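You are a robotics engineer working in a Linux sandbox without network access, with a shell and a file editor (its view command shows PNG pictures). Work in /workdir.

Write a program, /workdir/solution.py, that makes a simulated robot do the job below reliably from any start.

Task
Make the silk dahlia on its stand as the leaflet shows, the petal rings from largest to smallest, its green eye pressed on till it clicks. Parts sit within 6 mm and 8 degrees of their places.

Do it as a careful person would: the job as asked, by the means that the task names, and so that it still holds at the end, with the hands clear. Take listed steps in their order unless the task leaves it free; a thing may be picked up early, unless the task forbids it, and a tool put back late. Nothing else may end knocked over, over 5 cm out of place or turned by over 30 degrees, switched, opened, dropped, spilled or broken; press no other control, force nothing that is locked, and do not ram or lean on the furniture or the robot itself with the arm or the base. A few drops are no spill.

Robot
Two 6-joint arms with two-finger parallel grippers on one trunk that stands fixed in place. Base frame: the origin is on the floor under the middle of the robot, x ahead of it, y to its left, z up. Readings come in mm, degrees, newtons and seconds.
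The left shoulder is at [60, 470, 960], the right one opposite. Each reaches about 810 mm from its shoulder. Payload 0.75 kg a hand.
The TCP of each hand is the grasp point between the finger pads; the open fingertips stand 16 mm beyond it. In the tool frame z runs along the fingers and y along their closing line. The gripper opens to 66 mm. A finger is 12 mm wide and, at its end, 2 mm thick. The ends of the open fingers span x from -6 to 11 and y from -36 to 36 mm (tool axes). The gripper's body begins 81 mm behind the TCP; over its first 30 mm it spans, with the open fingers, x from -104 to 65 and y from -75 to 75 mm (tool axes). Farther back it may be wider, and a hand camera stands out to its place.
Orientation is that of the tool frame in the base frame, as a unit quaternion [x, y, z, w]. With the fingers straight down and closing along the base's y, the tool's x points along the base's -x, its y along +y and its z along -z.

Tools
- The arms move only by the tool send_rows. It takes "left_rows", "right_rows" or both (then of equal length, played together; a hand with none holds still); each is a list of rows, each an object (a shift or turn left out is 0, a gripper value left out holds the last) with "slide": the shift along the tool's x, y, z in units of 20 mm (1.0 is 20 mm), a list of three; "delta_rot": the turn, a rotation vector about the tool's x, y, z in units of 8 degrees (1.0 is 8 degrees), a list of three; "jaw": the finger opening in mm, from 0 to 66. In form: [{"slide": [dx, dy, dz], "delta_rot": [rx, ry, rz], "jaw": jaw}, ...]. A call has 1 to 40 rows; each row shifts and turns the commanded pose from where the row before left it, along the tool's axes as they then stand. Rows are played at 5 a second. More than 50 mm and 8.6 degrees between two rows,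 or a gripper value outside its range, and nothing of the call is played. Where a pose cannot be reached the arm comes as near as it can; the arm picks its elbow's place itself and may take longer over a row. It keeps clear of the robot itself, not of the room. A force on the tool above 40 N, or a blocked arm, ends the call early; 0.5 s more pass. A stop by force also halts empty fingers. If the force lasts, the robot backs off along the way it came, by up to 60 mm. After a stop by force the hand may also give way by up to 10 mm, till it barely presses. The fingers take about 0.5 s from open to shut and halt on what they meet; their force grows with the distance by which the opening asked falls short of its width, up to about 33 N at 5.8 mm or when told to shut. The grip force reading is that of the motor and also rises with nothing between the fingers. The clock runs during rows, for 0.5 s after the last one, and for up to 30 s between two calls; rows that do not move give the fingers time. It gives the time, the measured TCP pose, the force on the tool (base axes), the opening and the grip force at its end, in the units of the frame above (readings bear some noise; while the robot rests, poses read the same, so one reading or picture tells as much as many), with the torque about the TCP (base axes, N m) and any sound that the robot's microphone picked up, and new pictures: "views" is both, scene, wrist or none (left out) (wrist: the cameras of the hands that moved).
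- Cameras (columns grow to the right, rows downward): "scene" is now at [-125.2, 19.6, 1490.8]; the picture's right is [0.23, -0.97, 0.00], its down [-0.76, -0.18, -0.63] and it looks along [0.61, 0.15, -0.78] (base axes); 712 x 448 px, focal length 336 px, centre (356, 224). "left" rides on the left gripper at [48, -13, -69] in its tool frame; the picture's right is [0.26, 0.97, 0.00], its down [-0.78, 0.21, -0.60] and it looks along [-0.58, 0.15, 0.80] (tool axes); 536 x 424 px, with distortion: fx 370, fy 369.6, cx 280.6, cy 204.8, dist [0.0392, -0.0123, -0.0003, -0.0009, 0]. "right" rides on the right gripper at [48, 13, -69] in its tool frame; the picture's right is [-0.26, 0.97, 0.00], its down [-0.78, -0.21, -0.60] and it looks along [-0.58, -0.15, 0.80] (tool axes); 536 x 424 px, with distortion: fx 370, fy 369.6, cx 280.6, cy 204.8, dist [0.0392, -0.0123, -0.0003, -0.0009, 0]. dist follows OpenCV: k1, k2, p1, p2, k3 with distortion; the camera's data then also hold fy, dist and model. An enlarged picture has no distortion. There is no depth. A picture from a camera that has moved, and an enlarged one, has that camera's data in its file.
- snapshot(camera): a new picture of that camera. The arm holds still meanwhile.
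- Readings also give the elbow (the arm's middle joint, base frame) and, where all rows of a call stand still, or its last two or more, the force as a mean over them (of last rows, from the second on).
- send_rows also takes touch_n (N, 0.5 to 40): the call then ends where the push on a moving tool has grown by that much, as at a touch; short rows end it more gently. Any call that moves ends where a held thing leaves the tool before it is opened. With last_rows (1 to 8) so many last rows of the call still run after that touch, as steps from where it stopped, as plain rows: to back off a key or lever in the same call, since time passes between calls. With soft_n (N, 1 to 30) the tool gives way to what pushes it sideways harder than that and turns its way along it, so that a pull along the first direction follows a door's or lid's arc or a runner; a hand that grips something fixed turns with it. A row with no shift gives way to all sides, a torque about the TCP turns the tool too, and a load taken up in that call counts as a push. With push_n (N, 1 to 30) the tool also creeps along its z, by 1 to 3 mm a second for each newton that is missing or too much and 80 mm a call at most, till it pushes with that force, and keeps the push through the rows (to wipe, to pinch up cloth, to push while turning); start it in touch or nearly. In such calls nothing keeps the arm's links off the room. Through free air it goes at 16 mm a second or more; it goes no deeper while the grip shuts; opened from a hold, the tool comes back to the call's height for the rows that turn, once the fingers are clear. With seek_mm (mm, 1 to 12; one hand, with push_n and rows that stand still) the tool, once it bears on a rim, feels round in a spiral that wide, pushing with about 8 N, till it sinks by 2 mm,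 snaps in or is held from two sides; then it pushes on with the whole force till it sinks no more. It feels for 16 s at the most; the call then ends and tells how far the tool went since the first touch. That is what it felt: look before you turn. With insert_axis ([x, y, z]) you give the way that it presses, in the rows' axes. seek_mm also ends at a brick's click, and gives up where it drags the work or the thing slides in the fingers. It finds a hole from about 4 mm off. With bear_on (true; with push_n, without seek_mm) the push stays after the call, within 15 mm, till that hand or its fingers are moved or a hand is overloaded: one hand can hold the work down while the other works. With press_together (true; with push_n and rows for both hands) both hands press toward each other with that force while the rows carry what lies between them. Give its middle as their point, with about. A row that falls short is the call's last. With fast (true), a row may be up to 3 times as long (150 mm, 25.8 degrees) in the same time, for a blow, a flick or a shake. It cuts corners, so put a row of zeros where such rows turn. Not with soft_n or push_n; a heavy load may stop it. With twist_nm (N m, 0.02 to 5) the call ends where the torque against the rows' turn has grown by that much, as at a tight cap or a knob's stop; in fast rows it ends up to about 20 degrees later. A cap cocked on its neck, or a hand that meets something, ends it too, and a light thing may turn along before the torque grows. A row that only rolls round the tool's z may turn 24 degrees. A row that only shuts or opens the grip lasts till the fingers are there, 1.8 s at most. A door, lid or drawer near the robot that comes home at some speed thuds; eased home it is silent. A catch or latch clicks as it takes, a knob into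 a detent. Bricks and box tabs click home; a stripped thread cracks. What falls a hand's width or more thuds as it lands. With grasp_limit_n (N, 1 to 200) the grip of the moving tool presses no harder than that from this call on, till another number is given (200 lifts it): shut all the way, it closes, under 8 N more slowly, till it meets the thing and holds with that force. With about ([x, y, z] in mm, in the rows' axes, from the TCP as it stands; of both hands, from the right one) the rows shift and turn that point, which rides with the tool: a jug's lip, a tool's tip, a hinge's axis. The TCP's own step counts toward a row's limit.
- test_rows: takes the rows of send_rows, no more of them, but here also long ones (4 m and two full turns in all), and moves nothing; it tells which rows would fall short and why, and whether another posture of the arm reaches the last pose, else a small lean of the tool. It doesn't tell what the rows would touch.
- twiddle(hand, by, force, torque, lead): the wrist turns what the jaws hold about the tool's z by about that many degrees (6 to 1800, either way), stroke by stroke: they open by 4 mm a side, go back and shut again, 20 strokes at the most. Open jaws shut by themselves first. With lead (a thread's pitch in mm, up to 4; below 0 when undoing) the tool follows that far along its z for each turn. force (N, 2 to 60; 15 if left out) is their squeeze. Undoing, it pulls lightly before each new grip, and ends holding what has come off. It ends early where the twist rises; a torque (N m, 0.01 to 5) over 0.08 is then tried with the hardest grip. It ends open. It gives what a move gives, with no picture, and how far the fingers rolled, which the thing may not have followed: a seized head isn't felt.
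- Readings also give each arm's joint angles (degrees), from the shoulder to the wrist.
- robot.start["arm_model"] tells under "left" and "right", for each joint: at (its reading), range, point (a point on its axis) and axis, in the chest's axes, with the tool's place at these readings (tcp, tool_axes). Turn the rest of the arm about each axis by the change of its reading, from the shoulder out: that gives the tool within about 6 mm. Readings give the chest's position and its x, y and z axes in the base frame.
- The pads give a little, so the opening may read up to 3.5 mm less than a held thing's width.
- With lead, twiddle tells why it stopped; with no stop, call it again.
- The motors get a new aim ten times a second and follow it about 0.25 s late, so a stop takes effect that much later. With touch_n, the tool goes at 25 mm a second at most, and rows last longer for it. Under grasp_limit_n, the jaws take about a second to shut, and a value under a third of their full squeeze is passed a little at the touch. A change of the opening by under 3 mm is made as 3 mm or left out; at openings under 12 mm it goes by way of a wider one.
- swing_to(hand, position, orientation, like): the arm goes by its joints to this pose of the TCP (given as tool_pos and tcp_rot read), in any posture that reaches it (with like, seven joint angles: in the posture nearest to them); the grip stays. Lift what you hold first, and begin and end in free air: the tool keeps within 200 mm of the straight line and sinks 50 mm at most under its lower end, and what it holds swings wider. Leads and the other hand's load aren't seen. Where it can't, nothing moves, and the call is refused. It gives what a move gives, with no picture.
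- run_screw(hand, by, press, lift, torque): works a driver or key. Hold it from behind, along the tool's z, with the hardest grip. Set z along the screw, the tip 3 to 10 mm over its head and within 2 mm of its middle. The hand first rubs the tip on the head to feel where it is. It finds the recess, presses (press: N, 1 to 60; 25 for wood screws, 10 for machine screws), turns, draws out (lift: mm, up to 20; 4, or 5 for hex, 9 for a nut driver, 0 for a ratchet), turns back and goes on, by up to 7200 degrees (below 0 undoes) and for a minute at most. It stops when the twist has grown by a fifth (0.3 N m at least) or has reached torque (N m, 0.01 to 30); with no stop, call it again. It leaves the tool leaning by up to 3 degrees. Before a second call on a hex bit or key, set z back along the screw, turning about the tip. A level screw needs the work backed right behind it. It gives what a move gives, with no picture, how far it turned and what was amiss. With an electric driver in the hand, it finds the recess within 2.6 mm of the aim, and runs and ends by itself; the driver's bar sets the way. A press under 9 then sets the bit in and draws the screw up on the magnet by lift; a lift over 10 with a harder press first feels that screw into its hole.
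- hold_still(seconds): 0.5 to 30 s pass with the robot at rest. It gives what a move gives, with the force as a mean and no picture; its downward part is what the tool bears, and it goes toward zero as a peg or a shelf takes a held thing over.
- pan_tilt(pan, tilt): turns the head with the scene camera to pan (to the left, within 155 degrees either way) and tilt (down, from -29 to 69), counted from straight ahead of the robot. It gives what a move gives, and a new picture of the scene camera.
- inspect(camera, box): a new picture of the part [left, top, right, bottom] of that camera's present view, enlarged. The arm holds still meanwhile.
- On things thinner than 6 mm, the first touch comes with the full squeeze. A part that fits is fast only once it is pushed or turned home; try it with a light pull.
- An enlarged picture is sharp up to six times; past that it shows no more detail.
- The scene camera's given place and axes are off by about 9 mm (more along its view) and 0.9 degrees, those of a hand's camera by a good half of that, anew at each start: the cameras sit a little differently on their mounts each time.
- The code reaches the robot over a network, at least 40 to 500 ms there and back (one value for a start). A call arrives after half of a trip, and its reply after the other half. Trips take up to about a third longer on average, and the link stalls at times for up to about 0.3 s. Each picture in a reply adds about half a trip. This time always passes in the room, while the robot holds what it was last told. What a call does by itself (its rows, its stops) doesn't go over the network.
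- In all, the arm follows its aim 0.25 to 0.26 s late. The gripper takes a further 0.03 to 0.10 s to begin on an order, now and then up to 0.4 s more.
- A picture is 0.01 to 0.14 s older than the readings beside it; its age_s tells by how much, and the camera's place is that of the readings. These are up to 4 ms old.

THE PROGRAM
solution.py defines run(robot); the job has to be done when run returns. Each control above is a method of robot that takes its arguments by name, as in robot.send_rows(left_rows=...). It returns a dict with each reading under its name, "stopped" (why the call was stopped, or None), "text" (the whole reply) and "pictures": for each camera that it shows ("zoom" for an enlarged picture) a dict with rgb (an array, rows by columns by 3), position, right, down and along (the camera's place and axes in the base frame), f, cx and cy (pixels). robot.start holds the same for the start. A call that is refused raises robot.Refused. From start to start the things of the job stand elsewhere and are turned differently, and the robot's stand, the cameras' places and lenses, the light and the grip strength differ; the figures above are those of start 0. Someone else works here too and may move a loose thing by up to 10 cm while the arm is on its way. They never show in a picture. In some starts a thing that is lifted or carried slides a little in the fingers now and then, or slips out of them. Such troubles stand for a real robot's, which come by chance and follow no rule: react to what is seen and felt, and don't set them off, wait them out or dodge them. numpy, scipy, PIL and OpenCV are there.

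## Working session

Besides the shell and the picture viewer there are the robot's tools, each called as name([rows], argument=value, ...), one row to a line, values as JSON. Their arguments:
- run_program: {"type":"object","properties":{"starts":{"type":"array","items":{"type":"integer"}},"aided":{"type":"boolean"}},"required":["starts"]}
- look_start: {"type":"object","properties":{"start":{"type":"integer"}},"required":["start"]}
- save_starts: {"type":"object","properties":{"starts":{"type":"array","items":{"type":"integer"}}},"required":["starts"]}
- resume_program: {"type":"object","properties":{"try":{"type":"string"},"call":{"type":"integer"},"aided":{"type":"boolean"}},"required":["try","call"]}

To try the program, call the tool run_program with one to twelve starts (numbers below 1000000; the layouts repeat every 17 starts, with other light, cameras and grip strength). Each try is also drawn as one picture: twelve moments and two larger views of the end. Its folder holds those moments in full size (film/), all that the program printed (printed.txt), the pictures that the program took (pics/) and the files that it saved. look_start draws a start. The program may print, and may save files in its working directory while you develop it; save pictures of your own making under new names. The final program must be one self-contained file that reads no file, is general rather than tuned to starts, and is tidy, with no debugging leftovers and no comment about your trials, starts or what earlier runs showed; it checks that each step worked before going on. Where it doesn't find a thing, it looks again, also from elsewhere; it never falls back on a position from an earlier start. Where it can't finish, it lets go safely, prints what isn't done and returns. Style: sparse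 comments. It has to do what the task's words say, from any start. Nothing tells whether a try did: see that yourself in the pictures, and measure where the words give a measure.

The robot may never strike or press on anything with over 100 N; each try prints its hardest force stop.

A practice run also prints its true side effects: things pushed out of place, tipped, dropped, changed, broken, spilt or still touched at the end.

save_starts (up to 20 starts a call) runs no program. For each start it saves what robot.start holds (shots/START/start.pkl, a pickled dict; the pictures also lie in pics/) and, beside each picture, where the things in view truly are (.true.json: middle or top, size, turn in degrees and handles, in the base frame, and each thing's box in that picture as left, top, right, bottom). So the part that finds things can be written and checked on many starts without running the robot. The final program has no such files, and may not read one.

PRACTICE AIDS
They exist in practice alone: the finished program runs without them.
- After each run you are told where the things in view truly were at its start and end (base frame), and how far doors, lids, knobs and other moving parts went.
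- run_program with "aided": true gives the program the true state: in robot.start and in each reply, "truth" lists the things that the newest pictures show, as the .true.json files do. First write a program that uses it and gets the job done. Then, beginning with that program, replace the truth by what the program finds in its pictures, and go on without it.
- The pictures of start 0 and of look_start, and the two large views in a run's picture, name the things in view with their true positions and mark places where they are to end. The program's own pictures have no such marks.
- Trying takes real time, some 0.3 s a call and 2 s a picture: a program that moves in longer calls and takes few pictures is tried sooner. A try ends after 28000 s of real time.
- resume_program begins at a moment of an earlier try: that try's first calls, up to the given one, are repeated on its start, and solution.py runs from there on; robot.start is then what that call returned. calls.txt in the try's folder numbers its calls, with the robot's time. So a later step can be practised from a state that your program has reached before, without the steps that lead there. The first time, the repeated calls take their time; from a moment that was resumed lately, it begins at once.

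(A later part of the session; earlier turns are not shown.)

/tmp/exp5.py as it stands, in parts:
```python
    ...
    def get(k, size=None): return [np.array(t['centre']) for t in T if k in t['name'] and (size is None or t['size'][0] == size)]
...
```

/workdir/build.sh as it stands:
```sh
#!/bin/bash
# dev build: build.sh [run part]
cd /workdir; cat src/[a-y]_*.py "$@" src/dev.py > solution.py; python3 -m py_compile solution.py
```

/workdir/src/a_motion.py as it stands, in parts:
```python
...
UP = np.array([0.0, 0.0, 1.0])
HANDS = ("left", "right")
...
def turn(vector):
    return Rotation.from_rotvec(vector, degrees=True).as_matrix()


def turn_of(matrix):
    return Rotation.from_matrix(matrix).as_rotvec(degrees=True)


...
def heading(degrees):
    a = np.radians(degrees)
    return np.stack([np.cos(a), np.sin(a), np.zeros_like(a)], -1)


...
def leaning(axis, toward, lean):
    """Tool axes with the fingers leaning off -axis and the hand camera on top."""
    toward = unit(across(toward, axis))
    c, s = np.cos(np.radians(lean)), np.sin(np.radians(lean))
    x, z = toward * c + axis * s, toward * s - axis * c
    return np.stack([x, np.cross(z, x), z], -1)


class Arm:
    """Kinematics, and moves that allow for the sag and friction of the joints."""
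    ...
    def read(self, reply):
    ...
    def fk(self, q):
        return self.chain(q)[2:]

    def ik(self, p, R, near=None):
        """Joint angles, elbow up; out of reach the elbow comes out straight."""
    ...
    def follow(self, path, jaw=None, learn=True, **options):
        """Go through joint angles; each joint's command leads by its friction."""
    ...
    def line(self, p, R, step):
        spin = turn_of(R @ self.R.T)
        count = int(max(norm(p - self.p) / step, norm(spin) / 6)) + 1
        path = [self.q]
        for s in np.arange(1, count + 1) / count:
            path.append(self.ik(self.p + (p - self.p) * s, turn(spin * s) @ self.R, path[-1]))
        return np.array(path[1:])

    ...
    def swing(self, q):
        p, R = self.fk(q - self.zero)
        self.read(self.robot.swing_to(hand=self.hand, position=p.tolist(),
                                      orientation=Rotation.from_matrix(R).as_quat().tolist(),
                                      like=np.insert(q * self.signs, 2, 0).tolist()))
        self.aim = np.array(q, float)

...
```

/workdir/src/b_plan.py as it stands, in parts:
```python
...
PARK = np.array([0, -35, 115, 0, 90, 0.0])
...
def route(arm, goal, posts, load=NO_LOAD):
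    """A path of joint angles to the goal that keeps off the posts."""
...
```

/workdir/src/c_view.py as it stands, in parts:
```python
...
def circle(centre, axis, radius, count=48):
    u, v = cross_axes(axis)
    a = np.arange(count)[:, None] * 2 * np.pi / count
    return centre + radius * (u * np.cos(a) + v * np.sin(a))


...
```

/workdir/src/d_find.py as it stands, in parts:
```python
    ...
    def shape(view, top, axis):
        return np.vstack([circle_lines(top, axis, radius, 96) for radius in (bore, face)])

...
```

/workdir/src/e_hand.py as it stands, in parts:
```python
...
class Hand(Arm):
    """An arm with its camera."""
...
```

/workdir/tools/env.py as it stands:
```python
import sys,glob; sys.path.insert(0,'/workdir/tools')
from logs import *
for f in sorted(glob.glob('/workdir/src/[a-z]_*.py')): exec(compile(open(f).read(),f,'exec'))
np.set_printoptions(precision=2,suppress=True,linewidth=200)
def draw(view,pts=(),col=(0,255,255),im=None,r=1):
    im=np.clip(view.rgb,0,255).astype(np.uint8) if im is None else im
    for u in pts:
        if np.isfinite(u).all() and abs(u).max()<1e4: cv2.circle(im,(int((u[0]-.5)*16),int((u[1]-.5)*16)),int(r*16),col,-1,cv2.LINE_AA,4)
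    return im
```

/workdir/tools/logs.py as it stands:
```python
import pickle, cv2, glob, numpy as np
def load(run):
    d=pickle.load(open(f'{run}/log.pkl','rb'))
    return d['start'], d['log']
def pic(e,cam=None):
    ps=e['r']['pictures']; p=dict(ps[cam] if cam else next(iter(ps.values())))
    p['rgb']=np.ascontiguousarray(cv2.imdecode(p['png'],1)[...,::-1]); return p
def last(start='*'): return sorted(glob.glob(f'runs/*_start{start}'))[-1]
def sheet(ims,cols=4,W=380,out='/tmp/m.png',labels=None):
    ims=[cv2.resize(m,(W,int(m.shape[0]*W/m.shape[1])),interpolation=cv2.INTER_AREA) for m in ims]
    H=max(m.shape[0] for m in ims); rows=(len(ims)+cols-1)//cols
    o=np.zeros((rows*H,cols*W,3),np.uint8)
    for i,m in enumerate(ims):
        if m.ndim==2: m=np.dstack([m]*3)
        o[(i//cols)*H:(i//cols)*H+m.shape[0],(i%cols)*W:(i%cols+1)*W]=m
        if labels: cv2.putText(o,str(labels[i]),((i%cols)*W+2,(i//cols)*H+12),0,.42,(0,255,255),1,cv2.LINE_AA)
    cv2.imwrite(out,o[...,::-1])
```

View /tmp/m.png

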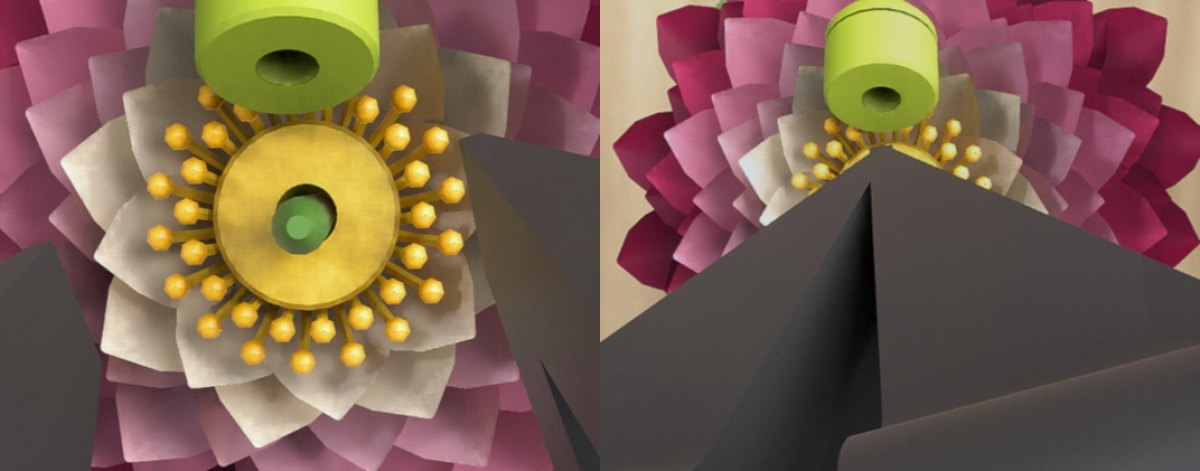

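```bash
cd /workdir && cat > /tmp/an.py <<'E'
exec(open('/workdir/tools/env.py').read())
import sys,pickle
class Rb: pass
def series(run):
    s,L=load(run); rb=Rb(); rb.start=s
    out={}
    for h in HANDS:
        A=Arm(rb,h); cmd=None; rec=[]
        for e in L:
            r=e['r']
            if e['call']=='swing_to' and e['args']['hand']==h:
                cmd=[np.array(e['args']['position']),Rotation.from_quat(e['args']['orientation']).as_matrix()]
                A.read(r); qc=A.ik(*cmd,A.q); continue
            rows=e['args'].get(h+'_rows') if e['call']=='send_rows' else None
            if not rows or cmd is None: continue
            aims=[qc]
            for row in rows:
                cmd=[cmd[0]+cmd[1]@np.array(row.get('slide',[0,0,0]))*20,cmd[1]@turn(np.array(row.get('delta_rot',[0,0,0.]))*8)]
                qc=A.ik(*cmd,qc); aims.append(qc)
            q0=A.q; A.read(r)
            rec.append(dict(n=e['n'],aims=np.array(aims),q0=q0,q=A.q,p=A.p,tag=e['tag'],f=A.force,moving=any('slide' in x for x in rows),stop=r['stopped'],w=A.width))
            if r['stopped']: cmd=[A.p,A.R]; qc=A.q
        out[h]=A,rec
    return out
if __name__=='__main__':
    A,rec=series(sys.argv[1])['right']
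    for r in rec:
        if int(sys.argv[2])<=r['n']<=int(sys.argv[3]):
            print(r['n'],len(r['aims'])-1,'daim',r['aims'][-1]-r['aims'][0],'dq',r['q']-r['q0'],'aim-q',r['aims'][-1]-r['q'])
E
python3 /tmp/an.py runs/024_start9 425 548 | cut -c1-170
```

```text
425 3 daim [ 0.21  0.84 -0.4   0.49 -0.23  0.3 ] dq [ 0.21  0.94 -0.24  0.05 -0.44  0.55] aim-q [ 0.2  -0.21 -0.99  0.24 -0.08  0.02]
426 3 daim [-0.11 -1.68 -0.24  0.04  0.64 -0.26] dq [-0.01 -0.17 -0.24  0.16  0.35 -0.22] aim-q [ 0.1  -1.72 -0.99  0.11  0.21 -0.02]
427 6 daim [-0.11  3.4  -0.02 -0.37 -1.92  0.93] dq [-0.05  2.13 -0.49  0.05 -1.41  0.31] aim-q [ 0.03 -0.45 -0.52 -0.3  -0.3   0.61]
428 3 daim [ 0.39 -2.06  1.33 -0.58 -0.69  0.19] dq [ 0.11 -0.59  0.72 -0.8  -0.67  0.55] aim-q [ 0.31 -1.92  0.09 -0.08 -0.32  0.25]
429 3 daim [ 0.06 -0.06  0.14  0.19 -0.08  0.23] dq [ 0.05 -0.12  0.32 -0.07 -0.4   0.13] aim-q [ 0.31 -1.86 -0.08  0.19  0.    0.35]
431 2 daim [0. 0. 0. 0. 0. 0.] dq [ 0.01 -0.04  0.02  0.01  0.03 -0.  ] aim-q [ 0.3  -1.81 -0.09  0.18 -0.03  0.36]
433 6 daim [-0.38 -3.05 -0.68  0.6   2.83 -1.8 ] dq [-0.04 -2.92 -0.03  0.68  2.65 -1.71] aim-q [-0.04 -1.95 -0.75  0.1   0.15  0.26]
434 36 daim [-21.68   5.43 -45.29  50.56   7.43 156.42] dq [-21.81   6.01 -46.6   50.25   8.27 156.72] aim-q [ 0.1  -2.53  0.56  0.4  -0.69 -0.04]
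436 5 daim [-0.27 -0.22  4.03  0.67 -3.15 -1.63] dq [-0.02 -0.38  4.14  0.63 -3.31 -1.51] aim-q [-0.15 -2.38  0.45  0.45 -0.52 -0.16]
437 3 daim [-0.04  1.27  0.79 -0.04 -0.69 -0.32] dq [-0.04  0.1   0.99  0.04 -0.62 -0.48] aim-q [-0.14 -1.21  0.25  0.37 -0.6   0.  ]
438 3 daim [ 0.25  0.94 -1.65 -0.39  1.09  0.58] dq [-0.02  0.37 -0.95 -0.06  0.86  0.44] aim-q [ 0.12 -0.64 -0.45  0.04 -0.36  0.14]
439 3 daim [ 0.05  0.46 -0.94 -0.01  0.65  0.36] dq [ 0.02  0.38 -0.94 -0.19  0.44  0.38] aim-q [ 0.15 -0.57 -0.45  0.22 -0.15  0.12]
441 6 daim [ 0.11 -1.88  2.19  0.25 -1.7  -0.91] dq [-0.01 -0.2   1.64  0.19 -1.52 -0.61] aim-q [ 0.26 -2.25  0.11  0.28 -0.33 -0.18]
443 6 daim [ 0.07  1.66  1.82  0.09 -1.68 -0.7 ] dq [ 0.03  0.02  2.83  0.35 -2.17 -1.29] aim-q [ 0.3  -0.61 -0.9   0.03  0.16  0.41]
445 5 daim [-0.26  0.71  1.16  0.28 -1.41 -0.98] dq [ 0.05  0.68  0.14  0.   -0.73 -0.51] aim-q [-0.01 -0.58  0.12  0.31 -0.52 -0.05]
447 2 daim [0. 0. 0. 0. 0. 0.] dq [-0.04  0.12  0.24  0.27 -0.11 -0.3 ] aim-q [ 0.03 -0.71 -0.12  0.04 -0.41  0.25]
448 7 daim [ 0.04 -0.   -9.14 -0.9   8.14  4.09] dq [-0.04 -0.39 -7.67 -0.85  7.2   3.94] aim-q [ 0.12 -0.32 -1.59 -0.01  0.53  0.4 ]
450 4 daim [-0.43 -3.    1.53  0.89 -1.21 -0.72] dq [-0.04 -0.87 -0.27  0.33 -0.27 -0.36] aim-q [-0.27 -2.44  0.21  0.55 -0.41  0.04]
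452 14 daim [-29.95  10.03   1.63 -17.69   3.04 -24.83] dq [-30.45   8.83   0.94 -17.2    3.26 -24.7 ] aim-q [ 0.23 -1.24  0.89  0.07 -0.63 -0.09]
455 9 daim [-13.93   0.69  17.27  31.76  -9.86 -17.68] dq [-13.8    0.21  17.87  31.45 -10.25 -17.67] aim-q [ 0.1  -0.77  0.29  0.38 -0.24 -0.1 ]
458 40 daim [  20.17  -14.63    8.29  -53.03   -6.26 -117.92] dq [  20.13  -13.      8.25  -52.54   -6.18 -117.66] aim-q [ 0.13 -2.4   0.33 -0.12 -0.33 -0.36]
459 18 daim [  7.44   4.5    6.98 -22.54 -11.76 -42.53] dq [  7.63   2.42   7.19 -22.37 -11.86 -43.39] aim-q [-0.06 -0.33  0.13 -0.29 -0.22  0.51]
460 6 daim [-0.17  2.96 -0.6  -1.3  -2.34  2.21] dq [-0.06  3.24 -0.21 -1.36 -2.37  2.61] aim-q [-0.17 -0.61 -0.26 -0.23 -0.19  0.11]
462 3 daim [-0.39  0.23  1.56 -0.22 -1.11  0.37] dq [-0.36  0.02  1.2  -0.27 -1.04  0.19] aim-q [-0.2  -0.4   0.1  -0.18 -0.27  0.29]
463 3 daim [-0.02  0.1  -0.97  0.45  0.51 -0.48] dq [-0.09  0.07 -0.2   0.13  0.2  -0.25] aim-q [-0.13 -0.37 -0.67  0.14  0.04  0.06]
464 3 daim [ 0.42  0.12 -0.27  0.13  0.23 -0.16] dq [ 0.12  0.2  -0.39  0.09  0.24  0.07] aim-q [ 0.17 -0.45 -0.55  0.18  0.03 -0.17]
465 6 daim [-0.4   1.47 -0.06 -0.95 -1.46  1.37] dq [-0.18  1.49 -0.27 -0.19 -1.16  0.35] aim-q [-0.05 -0.47 -0.34 -0.58 -0.26  0.86]
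467 2 daim [0. 0. 0. 0. 0. 0.] dq [-0.03  0.15 -0.18 -0.28 -0.06  0.21] aim-q [-0.03 -0.62 -0.16 -0.3  -0.21  0.65]
469 6 daim [-0.08 -4.35 -0.38  1.7   2.64 -2.76] dq [-0.01 -2.34 -0.8   1.34  3.14 -2.22] aim-q [-0.09 -2.63  0.25  0.05 -0.71  0.1 ]
470 22 daim [ 36.05   2.73 -40.01   6.33  31.44 -23.66] dq [ 36.06   2.79 -40.35   6.4   31.29 -24.11] aim-q [-0.1  -2.68  0.59 -0.02 -0.55  0.55]
472 5 daim [-0.13  2.93  1.84 -0.59 -1.35  0.78] dq [-0.04  0.87  2.49 -0.21 -1.76  1.04] aim-q [-0.19 -0.62 -0.06 -0.4  -0.14  0.3 ]
473 3 daim [-0.08  0.13 -0.58  0.28 -0.06 -0.3 ] dq [-0.    0.35 -0.34 -0.05 -0.19 -0.07] aim-q [-0.27 -0.83 -0.31 -0.08 -0.02  0.07]
474 3 daim [-0.02 -2.37  1.34 -0.09 -0.58  0.32] dq [-0.02 -0.17  0.26 -0.1   0.14  0.09] aim-q [-0.28 -3.02  0.77 -0.06 -0.74  0.31]
476 6 daim [ 0.09  2.31  0.69 -0.14 -0.62  0.5 ] dq [ 0.01  0.21  1.01  0.01 -0.99  0.3 ] aim-q [-0.2  -0.92  0.46 -0.21 -0.37  0.51]
478 6 daim [-0.11 -2.06  1.48 -0.08 -1.23  0.39] dq [-0.1  -0.38  1.59 -0.01 -1.23  0.48] aim-q [-0.21 -2.6   0.35 -0.29 -0.38  0.42]
480 5 daim [ 0.36  1.89  1.41 -0.1  -1.19  0.63] dq [ 0.21  0.19  1.78 -0.61 -1.49  1.08] aim-q [-0.05 -0.91 -0.02  0.21 -0.08 -0.03]
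482 2 daim [0. 0. 0. 0. 0. 0.] dq [-0.06  0.21 -0.48  0.2   0.67 -0.19] aim-q [ 0.01 -1.12  0.46  0.02 -0.75  0.16]
483 7 daim [ -0.13   1.43 -10.18   0.28   7.9   -4.02] dq [ -0.03   1.94 -11.16   0.24   8.11  -4.42] aim-q [-0.09 -1.62  1.44  0.06 -0.96  0.56]
485 5 daim [ 0.1  -7.64 10.32  0.23 -7.07  4.05] dq [-0.01 -6.78 11.44  0.35 -7.8   4.18] aim-q [ 0.01 -2.48  0.31 -0.06 -0.23  0.43]
487 32 daim [-34.57 -28.76  70.97  24.45 -18.97  96.38] dq [-34.65 -30.92  70.76  24.42 -18.71  96.47] aim-q [ 0.1  -0.32  0.52 -0.03 -0.49  0.34]
490 9 daim [ -1.35  31.56 -36.59   2.07  35.01  12.46] dq [ -1.09  31.87 -35.99   1.67  34.48  12.8 ] aim-q [-0.17 -0.63 -0.08  0.36  0.04  0.  ]
493 7 daim [ -2.37 -10.17  16.74   1.67 -15.72   1.58] dq [ -2.44 -10.42  16.35   1.8  -15.53   1.54] aim-q [-0.1  -0.39  0.3   0.23 -0.15  0.05]
494 6 daim [-0.13  3.11 -0.1   0.18 -3.14  0.09] dq [ 0.01  3.17  0.2   0.06 -3.01  0.26] aim-q [-0.24 -0.45  0.    0.35 -0.28 -0.12]
496 3 daim [ 0.15  0.79 -0.04 -0.26 -0.77  0.11] dq [ 0.02  0.81  0.06 -0.08 -0.7   0.02] aim-q [-0.11 -0.47 -0.09  0.17 -0.34 -0.03]
497 3 daim [ 0.14  0.12 -0.21 -0.01  0.39  0.14] dq [ 0.03  0.26 -0.18 -0.02  0.16  0.16] aim-q [ 0.   -0.6  -0.13  0.17 -0.11 -0.05]
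498 3 daim [-0.08 -0.36 -0.25 -0.05  0.29  0.13] dq [-0.06 -0.02 -0.27  0.06  0.16 -0.08] aim-q [-0.02 -0.94 -0.11  0.07  0.03  0.15]
499 5 daim [ 0.07  1.65  0.35  0.09 -1.52 -0.05] dq [ 0.01  1.28 -0.1   0.01 -1.18 -0.02] aim-q [ 0.05 -0.57  0.33  0.15 -0.31  0.13]
501 2 daim [0. 0. 0. 0. 0. 0.] dq [ 0.05  0.17 -0.01 -0.01  0.08  0.17] aim-q [-0.   -0.74  0.34  0.16 -0.39 -0.04]
503 6 daim [-0.15 -4.63 -0.23 -0.01  3.24 -0.05] dq [-0.07 -3.63  0.33 -0.09  2.81 -0.18] aim-q [-0.08 -1.74 -0.22  0.23  0.04  0.09]
504 40 daim [  36.55    8.21  -54.87  -27.54    7.22 -106.56] dq [  36.48    8.12  -56.49  -27.18    8.57 -106.76] aim-q [-0.01 -1.66  1.4  -0.13 -1.31  0.3 ]
505 6 daim [ 2.13 -1.54  7.   -2.11 -8.26 -2.59] dq [ 2.24 -0.79  8.75 -2.13 -9.66 -2.53] aim-q [-0.12 -2.4  -0.35 -0.11  0.08  0.24]
507 4 daim [ 0.23  2.3   1.79 -0.53 -1.74  1.24] dq [ 0.01  0.55  1.21 -0.11 -1.41  0.82] aim-q [ 0.1  -0.66  0.23 -0.53 -0.25  0.67]
508 3 daim [-0.37 -1.91  1.17  0.17 -0.98  0.27] dq [-0.11 -0.03  0.65 -0.17 -0.55  0.56] aim-q [-0.17 -2.53  0.75 -0.19 -0.69  0.38]
509 3 daim [ 0.35 -0.02  0.2  -0.07 -0.08  0.38] dq [-0.05 -0.06  0.23  0.13 -0.21  0.15] aim-q [ 0.23 -2.5   0.72 -0.39 -0.56  0.61]
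510 3 daim [ 0.01 -0.06  0.17  0.18 -0.12  0.11] dq [ 0.11 -0.15  0.9  -0.14 -0.51  0.44] aim-q [ 0.13 -2.41 -0.01 -0.07 -0.17  0.28]
511 3 daim [-0.2   1.84 -0.72  0.16  0.42 -0.35] dq [ 0.04  0.17 -0.32  0.12  0.19 -0.06] aim-q [-0.11 -0.75 -0.41 -0.02  0.06 -0.02]
512 3 daim [-0.13  0.04 -0.23  0.13  0.14 -0.13] dq [-0.04 -0.    0.03  0.   -0.04 -0.02] aim-q [-0.2  -0.7  -0.66  0.1   0.24 -0.13]
514 5 daim [-0.07  0.27  1.22 -0.21 -0.99  0.59] dq [-0.09  0.34  0.42  0.15 -0.58 -0.02] aim-q [-0.19 -0.76  0.14 -0.26 -0.18  0.49]
516 5 daim [ 0.05  0.19  0.54  0.04 -0.57  0.05] dq [ 0.02  0.24  0.6  -0.1  -0.74  0.43] aim-q [-0.16 -0.82  0.07 -0.12 -0.01  0.11]
518 2 daim [0. 0. 0. 0. 0. 0.] dq [-0.04  0.23 -0.18  0.04  0.15 -0.19] aim-q [-0.11 -1.05  0.25 -0.15 -0.16  0.31]
519 6 daim [ 0.09  0.07 -5.76  0.81  4.86 -2.92] dq [-0.03  0.29 -6.15  0.57  5.48 -2.66] aim-q [ 0.01 -1.27  0.63  0.09 -0.77  0.04]
521 5 daim [ -3.64   2.71 -10.59  10.75   7.39 -11.43] dq [ -3.49   2.39  -9.9   10.62   6.66 -11.36] aim-q [-0.14 -0.94 -0.05  0.22 -0.04 -0.02]
523 20 daim [-12.93 -31.16  73.4   13.57 -21.64 100.39] dq [-12.87 -31.55  72.76  13.66 -21.05 100.11] aim-q [-0.2  -0.55  0.58  0.13 -0.64  0.26]
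526 16 daim [ -5.3   33.26 -40.23   8.87  37.29  26.98] dq [ -5.43  33.28 -40.04   8.79  37.01  27.33] aim-q [-0.07 -0.57  0.39  0.21 -0.36 -0.09]
529 10 daim [  2.46 -21.21  35.09  -5.79 -37.89  -6.02] dq [  2.28 -21.45  35.45  -5.62 -37.96  -6.23] aim-q [ 0.11 -0.33  0.03  0.04 -0.29  0.13]
530 6 daim [ 0.1   3.46 -0.95 -0.07 -3.08 -0.31] dq [ 0.02  3.5  -0.55 -0.25 -2.88  0.05] aim-q [ 0.19 -0.37 -0.37  0.22 -0.49 -0.24]
532 3 daim [ 0.14  0.97 -0.4   0.09 -0.4   0.48] dq [ 0.09  0.97 -0.46 -0.07 -0.35 -0.01] aim-q [ 0.24 -0.37 -0.31  0.37 -0.53  0.25]
533 3 daim [ 0.08  0.09 -0.15 -0.07  0.33 -0.03] dq [-0.    0.35 -0.34 -0.   -0.01 -0.  ] aim-q [ 0.32 -0.63 -0.13  0.31 -0.19  0.23]
534 3 daim [ 0.04 -1.54  0.45  0.    0.01  0.  ] dq [ 0.24 -0.02 -0.   -0.04  0.07  0.37] aim-q [ 0.12 -2.15  0.32  0.35 -0.25 -0.14]
535 3 daim [-0.33 -0.11  0.02 -0.2   0.04 -0.03] dq [-0.04 -0.12 -0.04 -0.01  0.16 -0.04] aim-q [-0.17 -2.14  0.38  0.16 -0.37 -0.13]
536 5 daim [-0.07  3.21 -0.67 -0.07 -1.56  0.13] dq [-0.05  1.58  0.04 -0.22 -1.69 -0.13] aim-q [-0.19 -0.5  -0.33  0.31 -0.23  0.12]
538 2 daim [0. 0. 0. 0. 0. 0.] dq [-0.17  0.27 -0.33 -0.14  0.11  0.13] aim-q [-0.02 -0.78 -0.    0.44 -0.34 -0.  ]
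540 6 daim [ 0.29 -4.73  0.42  0.02  3.17 -0.12] dq [-0.02 -3.65  0.22  0.17  3.12 -0.11] aim-q [ 0.29 -1.86  0.2   0.3  -0.28 -0.02]
541 29 daim [  2.06   9.62 -51.98  22.47  11.66 112.9 ] dq [  2.41  10.63 -52.87  22.09  12.22 113.31] aim-q [-0.07 -2.87  1.09  0.68 -0.84 -0.43]
543 5 daim [-0.66  3.13  0.97  1.71 -0.44 -0.77] dq [-0.55  1.11  1.35  1.68 -0.7  -1.13] aim-q [-0.17 -0.85  0.71  0.71 -0.57 -0.06]
544 3 daim [ 0.41 -0.03  0.83 -0.09 -0.82 -0.4 ] dq [-0.02  0.06  0.84  0.18 -0.86 -0.08] aim-q [ 0.25 -0.94  0.7   0.44 -0.54 -0.39]
546 6 daim [ 0.07  0.08  1.15  0.11 -1.15 -0.27] dq [ 0.2   0.16  0.52  0.37 -1.11 -0.16] aim-q [ 0.13 -1.02  1.33  0.18 -0.58 -0.5 ]
548 6 daim [-0.53 -2.28  1.79  0.44 -1.49 -0.81] dq [-0.1  -0.54  1.03  0.18 -0.58 -0.61] aim-q [-0.31 -2.76  2.09  0.44 -1.5  -0.7 ]
```

```bash
cd /workdir && ls /tmp/*.py; ls runs; grep -l "touch_n\|soft_n\|hold_still" runs/*/calls.txt /tmp/*.py | head -20
```

```text
/tmp/a.py
/tmp/an.py
/tmp/cal.py
/tmp/common.py
/tmp/exp.py
/tmp/exp2.py
/tmp/exp3.py
/tmp/exp4.py
/tmp/exp5.py
/tmp/fing.py
/tmp/t1.py
/tmp/t2.py
/tmp/v1.py
002_start0
003_start0
005_start0
006_start0
007_start0
007_start3
008_start0
009_start0
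010_start0
011_start13
012_start0
012_start3
013_start1
013_start13
013_start14
013_start4
014_start0
015_start9
016_start11
016_start9
017_start11
018_start9
019_start9
020_start9
021_start9
022_start9
023_start9
024_start9
runs/006_start0/calls.txt
runs/008_start0/calls.txt
```

```bash
cd /workdir && cat > /tmp/exp6.py <<'E'


def run(robot):
    hands = {h: Hand(robot, h) for h in HANDS}
    for a in hands.values(): a.swing(PARK)
    a = hands['right']
    R = leaning(UP, heading(49), 30); p0 = np.array([440, -40, 1010.])
    def series(name, count, dz, nrows, rest, hold=False, **opt):
        a.swing(a.ik(p0 + UP * 15, R))
        a.read(robot.send_rows(right_rows=[{'slide': (R.T @ (-UP * 15) / 20).tolist()}, {}, {}]))
        P, W, ts = [], [], []
        for k in range(count):
            if hold: r = robot.hold_still(seconds=0.5)
            else: r = robot.send_rows(right_rows=[{'slide': (R.T @ (-UP * dz / nrows) / 20).tolist()}] * nrows + [{}] * rest, **opt)
            a.read(r)
            if r['stopped']: print(r['stopped'])
            P.append(a.p - p0 + UP * dz * (k + 1)); W.append(turn_of(a.R @ R.T)); ts.append(r['t'])
        P, W = np.array(P), np.array(W)
        D = np.diff(P, axis=0)
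        print('%-14s dt %.1f mean' % (name, np.diff(ts).mean()), P.mean(0), 'sd', P.std(0), 'sd diff/1.41', D.std(0) / 1.41, 'max diff', np.abs(D).max(0), 'rot', np.diff(W, axis=0).std(0) / 1.41)
    series('still1', 20, 0, 1, 0)
    series('still10', 20, 0, 1, 9)
    series('hold', 10, 0, 1, 0, True)
    series('tiny', 20, .2, 1, 1)
    series('4mm 1row', 20, 4, 1, 0)
    series('4mm 1row+2', 20, 4, 1, 2)
    series('4mm 1row+8', 20, 4, 1, 8)
    series('4mm 4rows+2', 20, 4, 4, 2)
    series('4mm 12rows', 20, 4, 12, 0)
    series('touch', 20, 4, 2, 1, touch_n=20)
    series('soft', 20, 4, 2, 1, soft_n=25)
    series('12mm', 12, 12, 3, 2)
E
./build.sh /tmp/exp6.py
```

```text
(no output)
```

run_program(starts=[9])

```text
start 9: the program ran to its end; ended at 4 s after 3 calls; force stops 0; side effects: none; picture: runs/025_start9/film.png
truly, at the start (base frame, mm): flower stand middle [457.0, -10.0, 760.0], turned 129.0 degrees; dahlia stem middle [558.0, -321.0, 837.0], turned -91.0 degrees; dahlia leaf collar middle [521.0, -202.0, 757.0], turned -91.0 degrees; dahlia leaf collar middle [588.0, -203.0, 757.0], turned -91.0 degrees; dahlia calyx middle [453.0, -161.0, 754.0], turned -91.0 degrees; petal ring middle [547.0, 394.0, 754.0], turned -87.0 degrees; petal ring middle [397.0, 243.0, 758.0], turned -65.0 degrees; petal ring middle [367.0, 434.0, 760.0], turned -52.0 degrees; petal ring middle [580.0, 260.0, 761.0], turned 171.0 degrees; petal ring middle [336.0, -147.0, 762.0], turned 101.0 degrees; petal ring middle [608.0, -351.0, 760.0], turned -51.0 degrees; stamen crown middle [394.0, -346.0, 755.0], turned -153.0 degrees; flower eye middle [361.0, -231.0, 755.0], turned 22.0 degrees; dahlia trimmings board middle [472.0, -241.0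, 757.0], turned -91.0 degrees; dahlia parts board middle [468.0, 334.0, 747.0], turned -87.0 degrees
truly, at the end (base frame, mm): flower stand middle [457.0, -10.0, 760.0], turned 129.0 degrees; dahlia stem middle [558.0, -321.0, 837.0], turned -91.0 degrees; dahlia leaf collar middle [521.0, -202.0, 757.0], turned -91.0 degrees; dahlia leaf collar middle [588.0, -203.0, 757.0], turned -91.0 degrees; dahlia calyx middle [453.0, -161.0, 754.0], turned -91.0 degrees; petal ring middle [547.0, 394.0, 754.0], turned -87.0 degrees; petal ring middle [397.0, 243.0, 758.0], turned -65.0 degrees; petal ring middle [367.0, 434.0, 760.0], turned -52.0 degrees; petal ring middle [580.0, 260.0, 761.0], turned 171.0 degrees; petal ring middle [336.0, -147.0, 762.0], turned 101.0 degrees; petal ring middle [608.0, -351.0, 760.0], turned -51.0 degrees; stamen crown middle [394.0, -346.0, 755.0], turned -153.0 degrees; flower eye middle [361.0, -231.0, 755.0], turned 22.0 degrees; dahlia parts board middle [468.0, 334.0, 747.0], turned -87.0 degrees
Traceback (most recent call last):
  File "solution.py", line 1106, in run
    _run(SPY)
    ~~~~^^^^^
  File "solution.py", line 1068, in run
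    series('still1', 20, 0, 1, 0)
    ~~~~~~^^^^^^^^^^^^^^^^^^^^^^^
  File "solution.py", line 1056, in series
    a.swing(a.ik(p0 + UP * 15, R))
    ~~~~~~~^^^^^^^^^^^^^^^^^^^^^^^
  File "solution.py", line 230, in swing
    self.read(self.robot.swing_to(hand=self.hand, position=p.tolist(),
              ~~~~~~~~~~~~~~~~~~~^^^^^^^^^^^^^^^^^^^^^^^^^^^^^^^^^^^^^
  File "solution.py", line 1091, in call
    r = f(**k)
Refused: it found no way there; nothing moved

END calls 3 cpu 1
```

```bash
cd /workdir && python3 - <<'E'
s=open('/tmp/exp6.py').read()
s=s.replace("a.swing(a.ik(p0 + UP * 15, R))","a.follow(route(a, a.ik(p0 + UP * 15, R), [])); home = a.aim")
s=s.replace("        P, W = np.array(P), np.array(W)\n","        robot.send_rows(right_rows=[{'slide': (R.T @ (UP * (15 + dz * count) / 8) / 20).tolist()}] * 8)\n        P, W = np.array(P), np.array(W)\n")
open('/tmp/exp6.py','w').write(s)
E
./build.sh /tmp/exp6.py
```

```text
(no output)
```

run_program(starts=[9], aided=true)

```text
start 9: the program ran to its end; ended at 421 s after 260 calls; force stops 0; side effects: none; picture: runs/026_start9/film.png
truly, at the start (base frame, mm): flower stand middle [457.0, -10.0, 760.0], turned 129.0 degrees; dahlia stem middle [558.0, -321.0, 837.0], turned -91.0 degrees; dahlia leaf collar middle [521.0, -202.0, 757.0], turned -91.0 degrees; dahlia leaf collar middle [588.0, -203.0, 757.0], turned -91.0 degrees; dahlia calyx middle [453.0, -161.0, 754.0], turned -91.0 degrees; petal ring middle [547.0, 394.0, 754.0], turned -87.0 degrees; petal ring middle [397.0, 243.0, 758.0], turned -65.0 degrees; petal ring middle [367.0, 434.0, 760.0], turned -52.0 degrees; petal ring middle [580.0, 260.0, 761.0], turned 171.0 degrees; petal ring middle [336.0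, -147.0, 762.0], turned 101.0 degrees; petal ring middle [608.0, -351.0, 760.0], turned -51.0 degrees; stamen crown middle [394.0, -346.0, 755.0], turned -153.0 degrees; flower eye middle [361.0, -231.0, 755.0], turned 22.0 degrees; dahlia trimmings board middle [472.0, -241.0, 757.0], turned -91.0 degrees; dahlia parts board middle [468.0, 334.0, 747.0], turned -87.0 degrees
truly, at the end (base frame, mm): flower stand middle [457.0, -10.0, 760.0], turned 129.0 degrees; dahlia stem middle [558.0, -321.0, 837.0], turned -91.0 degrees; dahlia leaf collar middle [521.0, -202.0, 757.0], turned -91.0 degrees; dahlia leaf collar middle [588.0, -203.0, 757.0], turned -91.0 degrees; dahlia calyx middle [453.0, -161.0, 754.0], turned -91.0 degrees; petal ring middle [547.0, 394.0, 754.0], turned -87.0 degrees; petal ring middle [397.0, 243.0, 758.0], turned -65.0 degrees; petal ring middle [367.0, 434.0, 760.0], turned -52.0 degrees; petal ring middle [580.0, 260.0, 761.0], turned 171.0 degrees; petal ring middle [336.0, -147.0, 762.0], turned 101.0 degrees; petal ring middle [608.0, -351.0, 760.0], turned -51.0 degrees; stamen crown middle [394.0, -346.0, 755.0], turned -153.0 degrees; flower eye middle [361.0, -231.0, 755.0], turned 22.0 degrees; dahlia trimmings board middle [472.0, -241.0, 757.0], turned -91.0 degrees; dahlia leaflet middle [780.0, 40.0, 873.0], turned -80.0 degrees; dahlia parts board middle [468.0, 334.0, 747.0], turned -87.0 degrees
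still1         dt 0.8 mean [ 6.01 -7.73  6.85] sd [0.12 0.13 1.03] sd diff/1.41 [0.06 0.07 0.08] max diff [0.3 0.3 0.4] rot [0.03 0.03 0.05]
still10        dt 2.6 mean [-1.04 -2.58 -2.07] sd [0.18 0.15 1.91] sd diff/1.41 [0.11 0.09 0.14] max diff [0.6 0.4 0.6] rot [0.04 0.03 0.03]
hold           dt 1.1 mean [-0.73 -0.94  5.46] sd [0.22 0.12 0.28] sd diff/1.41 [0.06 0.05 0.06] max diff [0.3 0.2 0.3] rot [0.05 0.03 0.01]
tiny           dt 1.0 mean [-0.78  0.39  2.52] sd [0.21 0.15 0.45] sd diff/1.41 [0.09 0.08 0.11] max diff [0.3 0.3 0.5] rot [0.06 0.03 0.03]
4mm 1row       dt 0.8 mean [1.03 0.97 5.89] sd [0.59 0.51 0.37] sd diff/1.41 [0.26 0.28 0.36] max diff [0.9 1.  1. ] rot [0.06 0.05 0.03]
4mm 1row+2     dt 1.2 mean [ 1.04  0.41 18.96] sd [0.93 0.74 3.56] sd diff/1.41 [0.24 0.29 0.73] max diff [1.  1.2 2.9] rot [0.07 0.07 0.08]
4mm 1row+8     dt 2.4 mean [2.03 4.54 4.01] sd [1.42 0.36 2.05] sd diff/1.41 [0.33 0.27 0.73] max diff [1.4 0.9 2.3] rot [0.06 0.05 0.05]
4mm 4rows+2    dt 1.8 mean [5.8  4.57 8.13] sd [0.81 1.35 4.04] sd diff/1.41 [0.24 0.29 0.83] max diff [0.9 1.1 4.2] rot [0.07 0.08 0.03]
4mm 12rows     dt 3.0 mean [ 0.48  4.13 13.07] sd [0.37 0.58 1.96] sd diff/1.41 [0.28 0.35 1.  ] max diff [0.9 1.6 3.7] rot [0.09 0.07 0.07]
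touch          dt 1.2 mean [0.59 2.47 3.26] sd [0.99 0.53 1.55] sd diff/1.41 [0.2  0.23 0.73] max diff [0.8 1.  2.5] rot [0.1  0.07 0.07]
soft           dt 1.2 mean [ 3.93 -0.37  0.77] sd [1.32 0.52 2.64] sd diff/1.41 [0.19 0.27 0.55] max diff [1. 1. 2.] rot [0.06 0.06 0.06]
12mm           dt 1.6 mean [ 7.13 -0.    6.48] sd [1.64 1.69 1.4 ] sd diff/1.41 [0.23 0.32 1.29] max diff [0.9 1.4 5.3] rot [0.07 0.09 0.1 ]
END calls 260 cpu 1
```

```bash
cd /workdir && cat > /tmp/an2.py <<'E'
exec(open('/tmp/an.py').read().split("if __name__")[0])
A,rec=series('runs/026_start9')['right']
import matplotlib; matplotlib.use('Agg'); import matplotlib.pyplot as plt
E_=np.array([r['aims'][-1]-r['q'] for r in rec]); P=np.array([r['p']-A.fk(r['aims'][-1])[0] for r in rec]); n=[r['n'] for r in rec]
f,ax=plt.subplots(3,1,figsize=(16,10))
ax[0].plot(n,P,'.-'); ax[1].plot(n,E_[:,:3],'.-'); ax[2].plot(n,E_[:,3:],'.-')
for a in ax: a.grid()
plt.tight_layout(); plt.savefig('/tmp/m.png',dpi=90)
E
python3 /tmp/an2.py 2>&1 | tail -3
```

```text
    import matplotlib; matplotlib.use('Agg'); import matplotlib.pyplot as plt
    ^^^^^^^^^^^^^^^^^
ModuleNotFoundError: No module named 'matplotlib'
```

View /tmp/m.png

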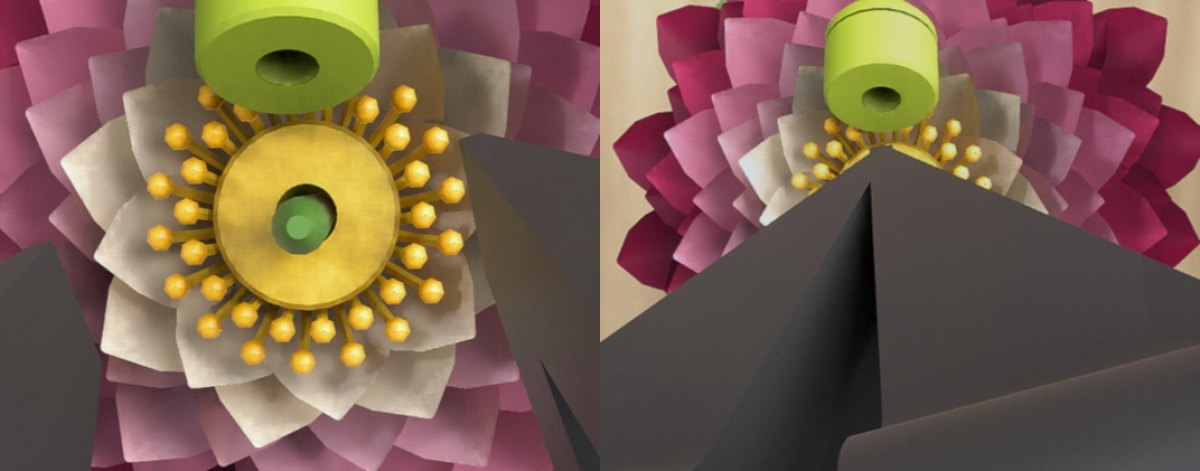

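```bash
cd /workdir && cat >> tools/logs.py <<'E'
def plot(panels,out='/tmp/m.png',W=1400,H=300):
    ims=[]
    for x,Y,name in panels:
        im=np.full((H,W,3),255,np.uint8); x=np.array(x,float); Y=np.array(Y,float).reshape(len(x),-1); lo,hi=Y.min(),Y.max()
        X=(40+(x-x.min())/np.ptp(x)*(W-50)).astype(int)
        for v in np.linspace(lo,hi,7):
            y=int(H-10-(v-lo)/(hi-lo)*(H-20)); cv2.line(im,(40,y),(W,y),(220,220,220)); cv2.putText(im,'%.1f'%v,(0,y+4),0,.4,(0,0,0))
        for k in range(0,len(x),max(1,len(x)//14)): cv2.putText(im,'%g'%x[k],(X[k],H-2),0,.4,(0,0,0))
        for k,c in zip(range(Y.shape[1]),[(0,0,255),(0,160,0),(255,0,0),(0,160,220),(200,0,200),(0,0,0)]):
            P=np.c_[X,(H-10-(Y[:,k]-lo)/(hi-lo)*(H-20)).astype(int)]
            cv2.polylines(im,[P],False,c,1,cv2.LINE_AA)
            for p in P: cv2.circle(im,tuple(map(int,p)),2,c,-1)
        cv2.putText(im,name,(60,14),0,.5,(0,0,0)); ims.append(im)
    cv2.imwrite(out,np.vstack(ims))
E
cat > /tmp/an2.py <<'E'
exec(open('/tmp/an.py').read().split("if __name__")[0])
A,rec=series('runs/026_start9')['right']
E_=np.array([r['aims'][-1]-r['q'] for r in rec]); P=np.array([r['p']-A.fk(r['aims'][-1])[0] for r in rec]); n=[r['n'] for r in rec]
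plot([(n,P,'p-cmd rgb=xyz'),(n,E_[:,:3],'aim-q 123'),(n,E_[:,3:],'456')])
E
python3 /tmp/an2.py 2>&1 | tail -3
```

```text
(no output)
```

View /tmp/m.png

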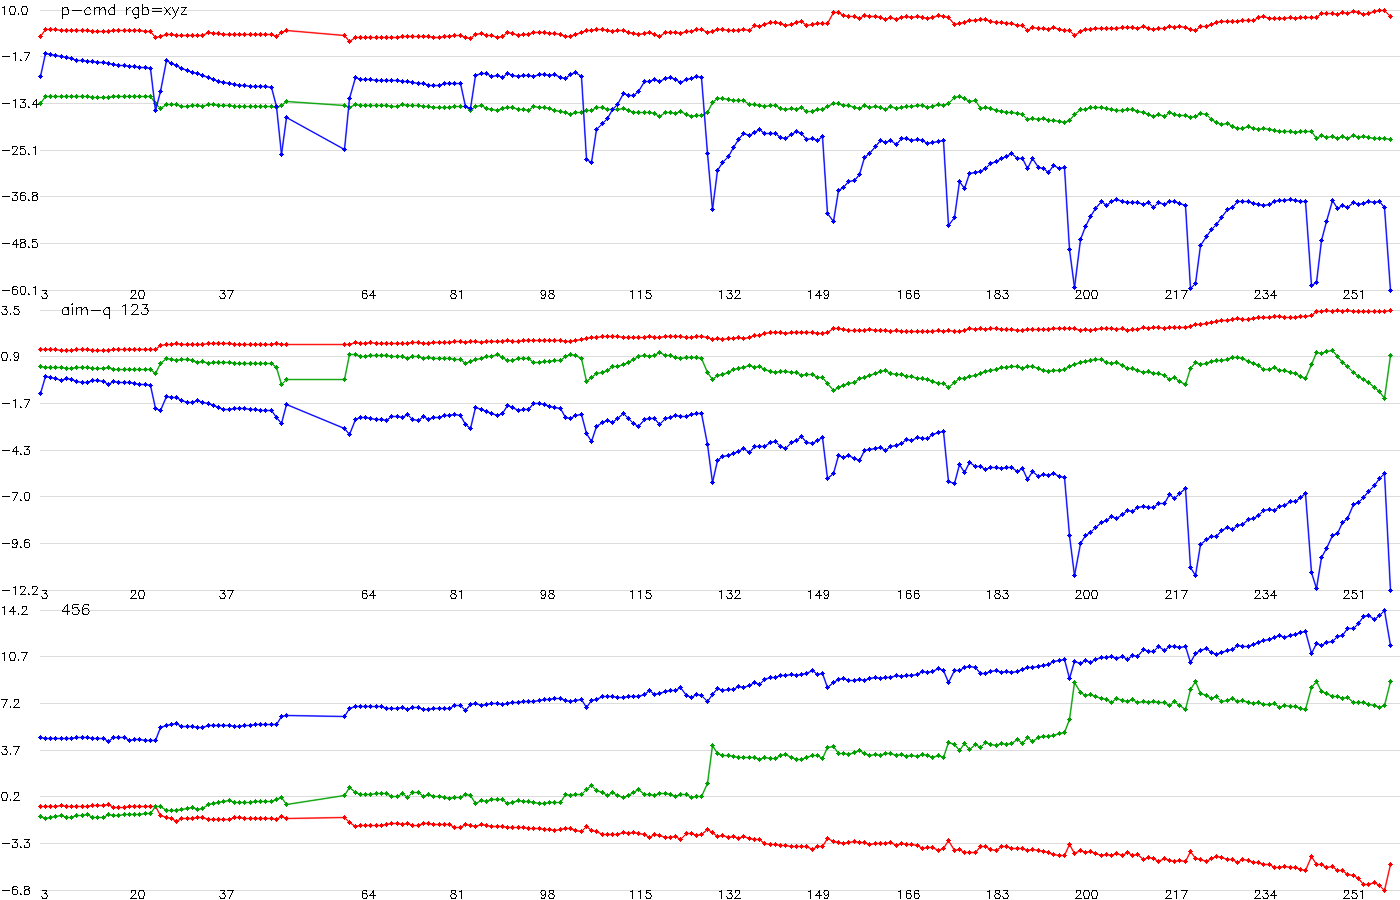

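```bash
cd /workdir && cat > /tmp/exp6.py <<'E'


def run(robot):
    hands = {h: Hand(robot, h) for h in HANDS}
    for a in hands.values(): a.swing(PARK)
    a = hands['right']
    q0 = np.array([41.3, 36.2, 47.5, 23.7, 78.8, 115.3])
    p0, R = a.fk(q0)
    print(p0, a.ik(p0, leaning(UP, heading(49), 30)))
    def series(name, count, dz, nrows, rest, cycle=False, **opt):
        a.follow(route(a, a.ik(p0 + UP * 45, R), []), learn=False)
        a.read(robot.send_rows(right_rows=[{'slide': (R.T @ (-UP * 15) / 20).tolist()}] * 3 + [{}, {}]))
        P, W, ts = [], [], []
        for k in range(count):
            if cycle: robot.send_rows(right_rows=[{'slide': (R.T @ (UP * dz) / 20).tolist()}, {}])
            r = robot.send_rows(right_rows=[{'slide': (R.T @ (-UP * dz / nrows) / 20).tolist()}] * nrows + [{}] * rest, **opt)
            a.read(r)
            if r['stopped']: print(r['stopped'])
            P.append(a.p - p0 + UP * dz * (k + 1) * (not cycle)); W.append(turn_of(a.R @ R.T)); ts.append(r['t'])
        robot.send_rows(right_rows=[{'slide': (R.T @ (UP * (45 + dz * count * (not cycle)) / 8) / 20).tolist()}] * 8)
        P, W = np.array(P), np.array(W)
        D = np.diff(P, axis=0)
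        print('%-14s dt %.1f mean' % (name, np.diff(ts).mean()), P.mean(0), 'sd', P.std(0), 'sd diff/1.41', D.std(0) / 1.41, 'max diff', np.abs(D).max(0), 'rot', np.diff(W, axis=0).std(0) / 1.41)
    series('still1', 20, 0, 1, 0)
    series('tiny', 20, .2, 1, 1)
    series('1mm', 20, 1, 1, 1)
    series('4mm 1row', 20, 4, 1, 0)
    series('4mm 1row+2', 20, 4, 1, 2)
    series('4mm 4rows+2', 20, 4, 4, 2)
    series('touch', 20, 4, 2, 1, touch_n=20)
    series('soft', 20, 4, 2, 1, soft_n=25)
    series('12mm', 10, 12, 3, 2)
    series('cycle30', 15, 30, 3, 2, True)
E
./build.sh /tmp/exp6.py; sed -i "s/'runs\/026_start9'/last(9)/" /tmp/an2.py
```

```text
(no output)
```

run_program(starts=[9], aided=true)

```text
start 9: the program ran to its end; ended at 305 s after 232 calls; force stops 0; side effects: none; picture: runs/027_start9/film.png
truly, at the start (base frame, mm): flower stand middle [457.0, -10.0, 760.0], turned 129.0 degrees; dahlia stem middle [558.0, -321.0, 837.0], turned -91.0 degrees; dahlia leaf collar middle [521.0, -202.0, 757.0], turned -91.0 degrees; dahlia leaf collar middle [588.0, -203.0, 757.0], turned -91.0 degrees; dahlia calyx middle [453.0, -161.0, 754.0], turned -91.0 degrees; petal ring middle [547.0, 394.0, 754.0], turned -87.0 degrees; petal ring middle [397.0, 243.0, 758.0], turned -65.0 degrees; petal ring middle [367.0, 434.0, 760.0], turned -52.0 degrees; petal ring middle [580.0, 260.0, 761.0], turned 171.0 degrees; petal ring middle [336.0, -147.0, 762.0], turned 101.0 degrees; petal ring middle [608.0, -351.0, 760.0], turned -51.0 degrees; stamen crown middle [394.0, -346.0, 755.0], turned -153.0 degrees; flower eye middle [361.0, -231.0, 755.0], turned 22.0 degrees; dahlia trimmings board middle [472.0, -241.0, 757.0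], turned -91.0 degrees; dahlia parts board middle [468.0, 334.0, 747.0], turned -87.0 degrees
truly, at the end (base frame, mm): flower stand middle [457.0, -10.0, 760.0], turned 129.0 degrees; dahlia stem middle [558.0, -321.0, 837.0], turned -91.0 degrees; dahlia leaf collar middle [521.0, -202.0, 757.0], turned -91.0 degrees; dahlia leaf collar middle [588.0, -203.0, 757.0], turned -91.0 degrees; dahlia calyx middle [453.0, -161.0, 754.0], turned -91.0 degrees; petal ring middle [547.0, 394.0, 754.0], turned -87.0 degrees; petal ring middle [397.0, 243.0, 758.0], turned -65.0 degrees; petal ring middle [367.0, 434.0, 760.0], turned -52.0 degrees; petal ring middle [580.0, 260.0, 761.0], turned 171.0 degrees; petal ring middle [336.0, -147.0, 762.0], turned 101.0 degrees; petal ring middle [608.0, -351.0, 760.0], turned -51.0 degrees; stamen crown middle [394.0, -346.0, 755.0], turned -153.0 degrees; flower eye middle [361.0, -231.0, 755.0], turned 22.0 degrees; dahlia trimmings board middle [472.0, -241.0, 757.0], turned -91.0 degrees; dahlia leaflet middle [780.0, 40.0, 873.0], turned -80.0 degrees; dahlia parts board middle [468.0, 334.0, 747.0], turned -87.0 degrees
[ 445.28  -26.85 1025.4 ] [  49.01   26.48   64.15   -0.01   59.37 -179.99]
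still1         dt 0.8 mean [  1.09   4.85 -12.57] sd [0.1  0.17 0.97] sd diff/1.41 [0.05 0.05 0.04] max diff [0.2 0.2 0.2] rot [0.02 0.04 0.01]
tiny           dt 1.0 mean [  2.76  -0.19 -12.46] sd [0.29 0.27 1.32] sd diff/1.41 [0.13 0.08 0.48] max diff [0.7 0.4 2.4] rot [0.05 0.05 0.02]
1mm            dt 1.0 mean [  1.43   2.29 -14.19] sd [0.21 0.19 0.78] sd diff/1.41 [0.13 0.14 0.77] max diff [0.4 0.4 1.9] rot [0.04 0.09 0.04]
4mm 1row       dt 0.8 mean [ 2.28  1.38 -9.61] sd [0.39 0.3  4.7 ] sd diff/1.41 [0.38 0.3  1.02] max diff [1.1 0.7 3. ] rot [0.06 0.08 0.05]
4mm 1row+2     dt 1.2 mean [  3.7    1.31 -11.59] sd [0.31 0.24 4.41] sd diff/1.41 [0.25 0.18 0.73] max diff [0.8 0.5 2.6] rot [0.08 0.07 0.05]
4mm 4rows+2    dt 1.8 mean [  4.21   1.97 -13.49] sd [0.66 0.31 3.17] sd diff/1.41 [0.26 0.23 0.99] max diff [1.  0.6 3.1] rot [0.08 0.08 0.08]
touch          dt 1.2 mean [  3.34   1.41 -16.38] sd [0.81 0.96 2.9 ] sd diff/1.41 [0.26 0.22 0.78] max diff [1.  0.8 2.8] rot [0.06 0.06 0.04]
soft           dt 1.2 mean [  3.35  -0.32 -14.99] sd [0.73 0.55 3.51] sd diff/1.41 [0.25 0.18 0.95] max diff [0.7 0.5 3.1] rot [0.08 0.09 0.05]
12mm           dt 1.6 mean [ 4.32 -1.27 -8.88] sd [0.41 0.5  7.71] sd diff/1.41 [0.25 0.23 1.7 ] max diff [0.8 0.9 6.9] rot [0.1  0.12 0.08]
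cycle30        dt 2.6 mean [  5.8   -0.14 -16.96] sd [0.89 0.71 0.76] sd diff/1.41 [0.37 0.32 0.48] max diff [1.1 0.8 1.5] rot [0.07 0.03 0.06]
END calls 232 cpu 1
```

```bash
cd /workdir && python3 /tmp/an2.py
```

```text
(no output)
```

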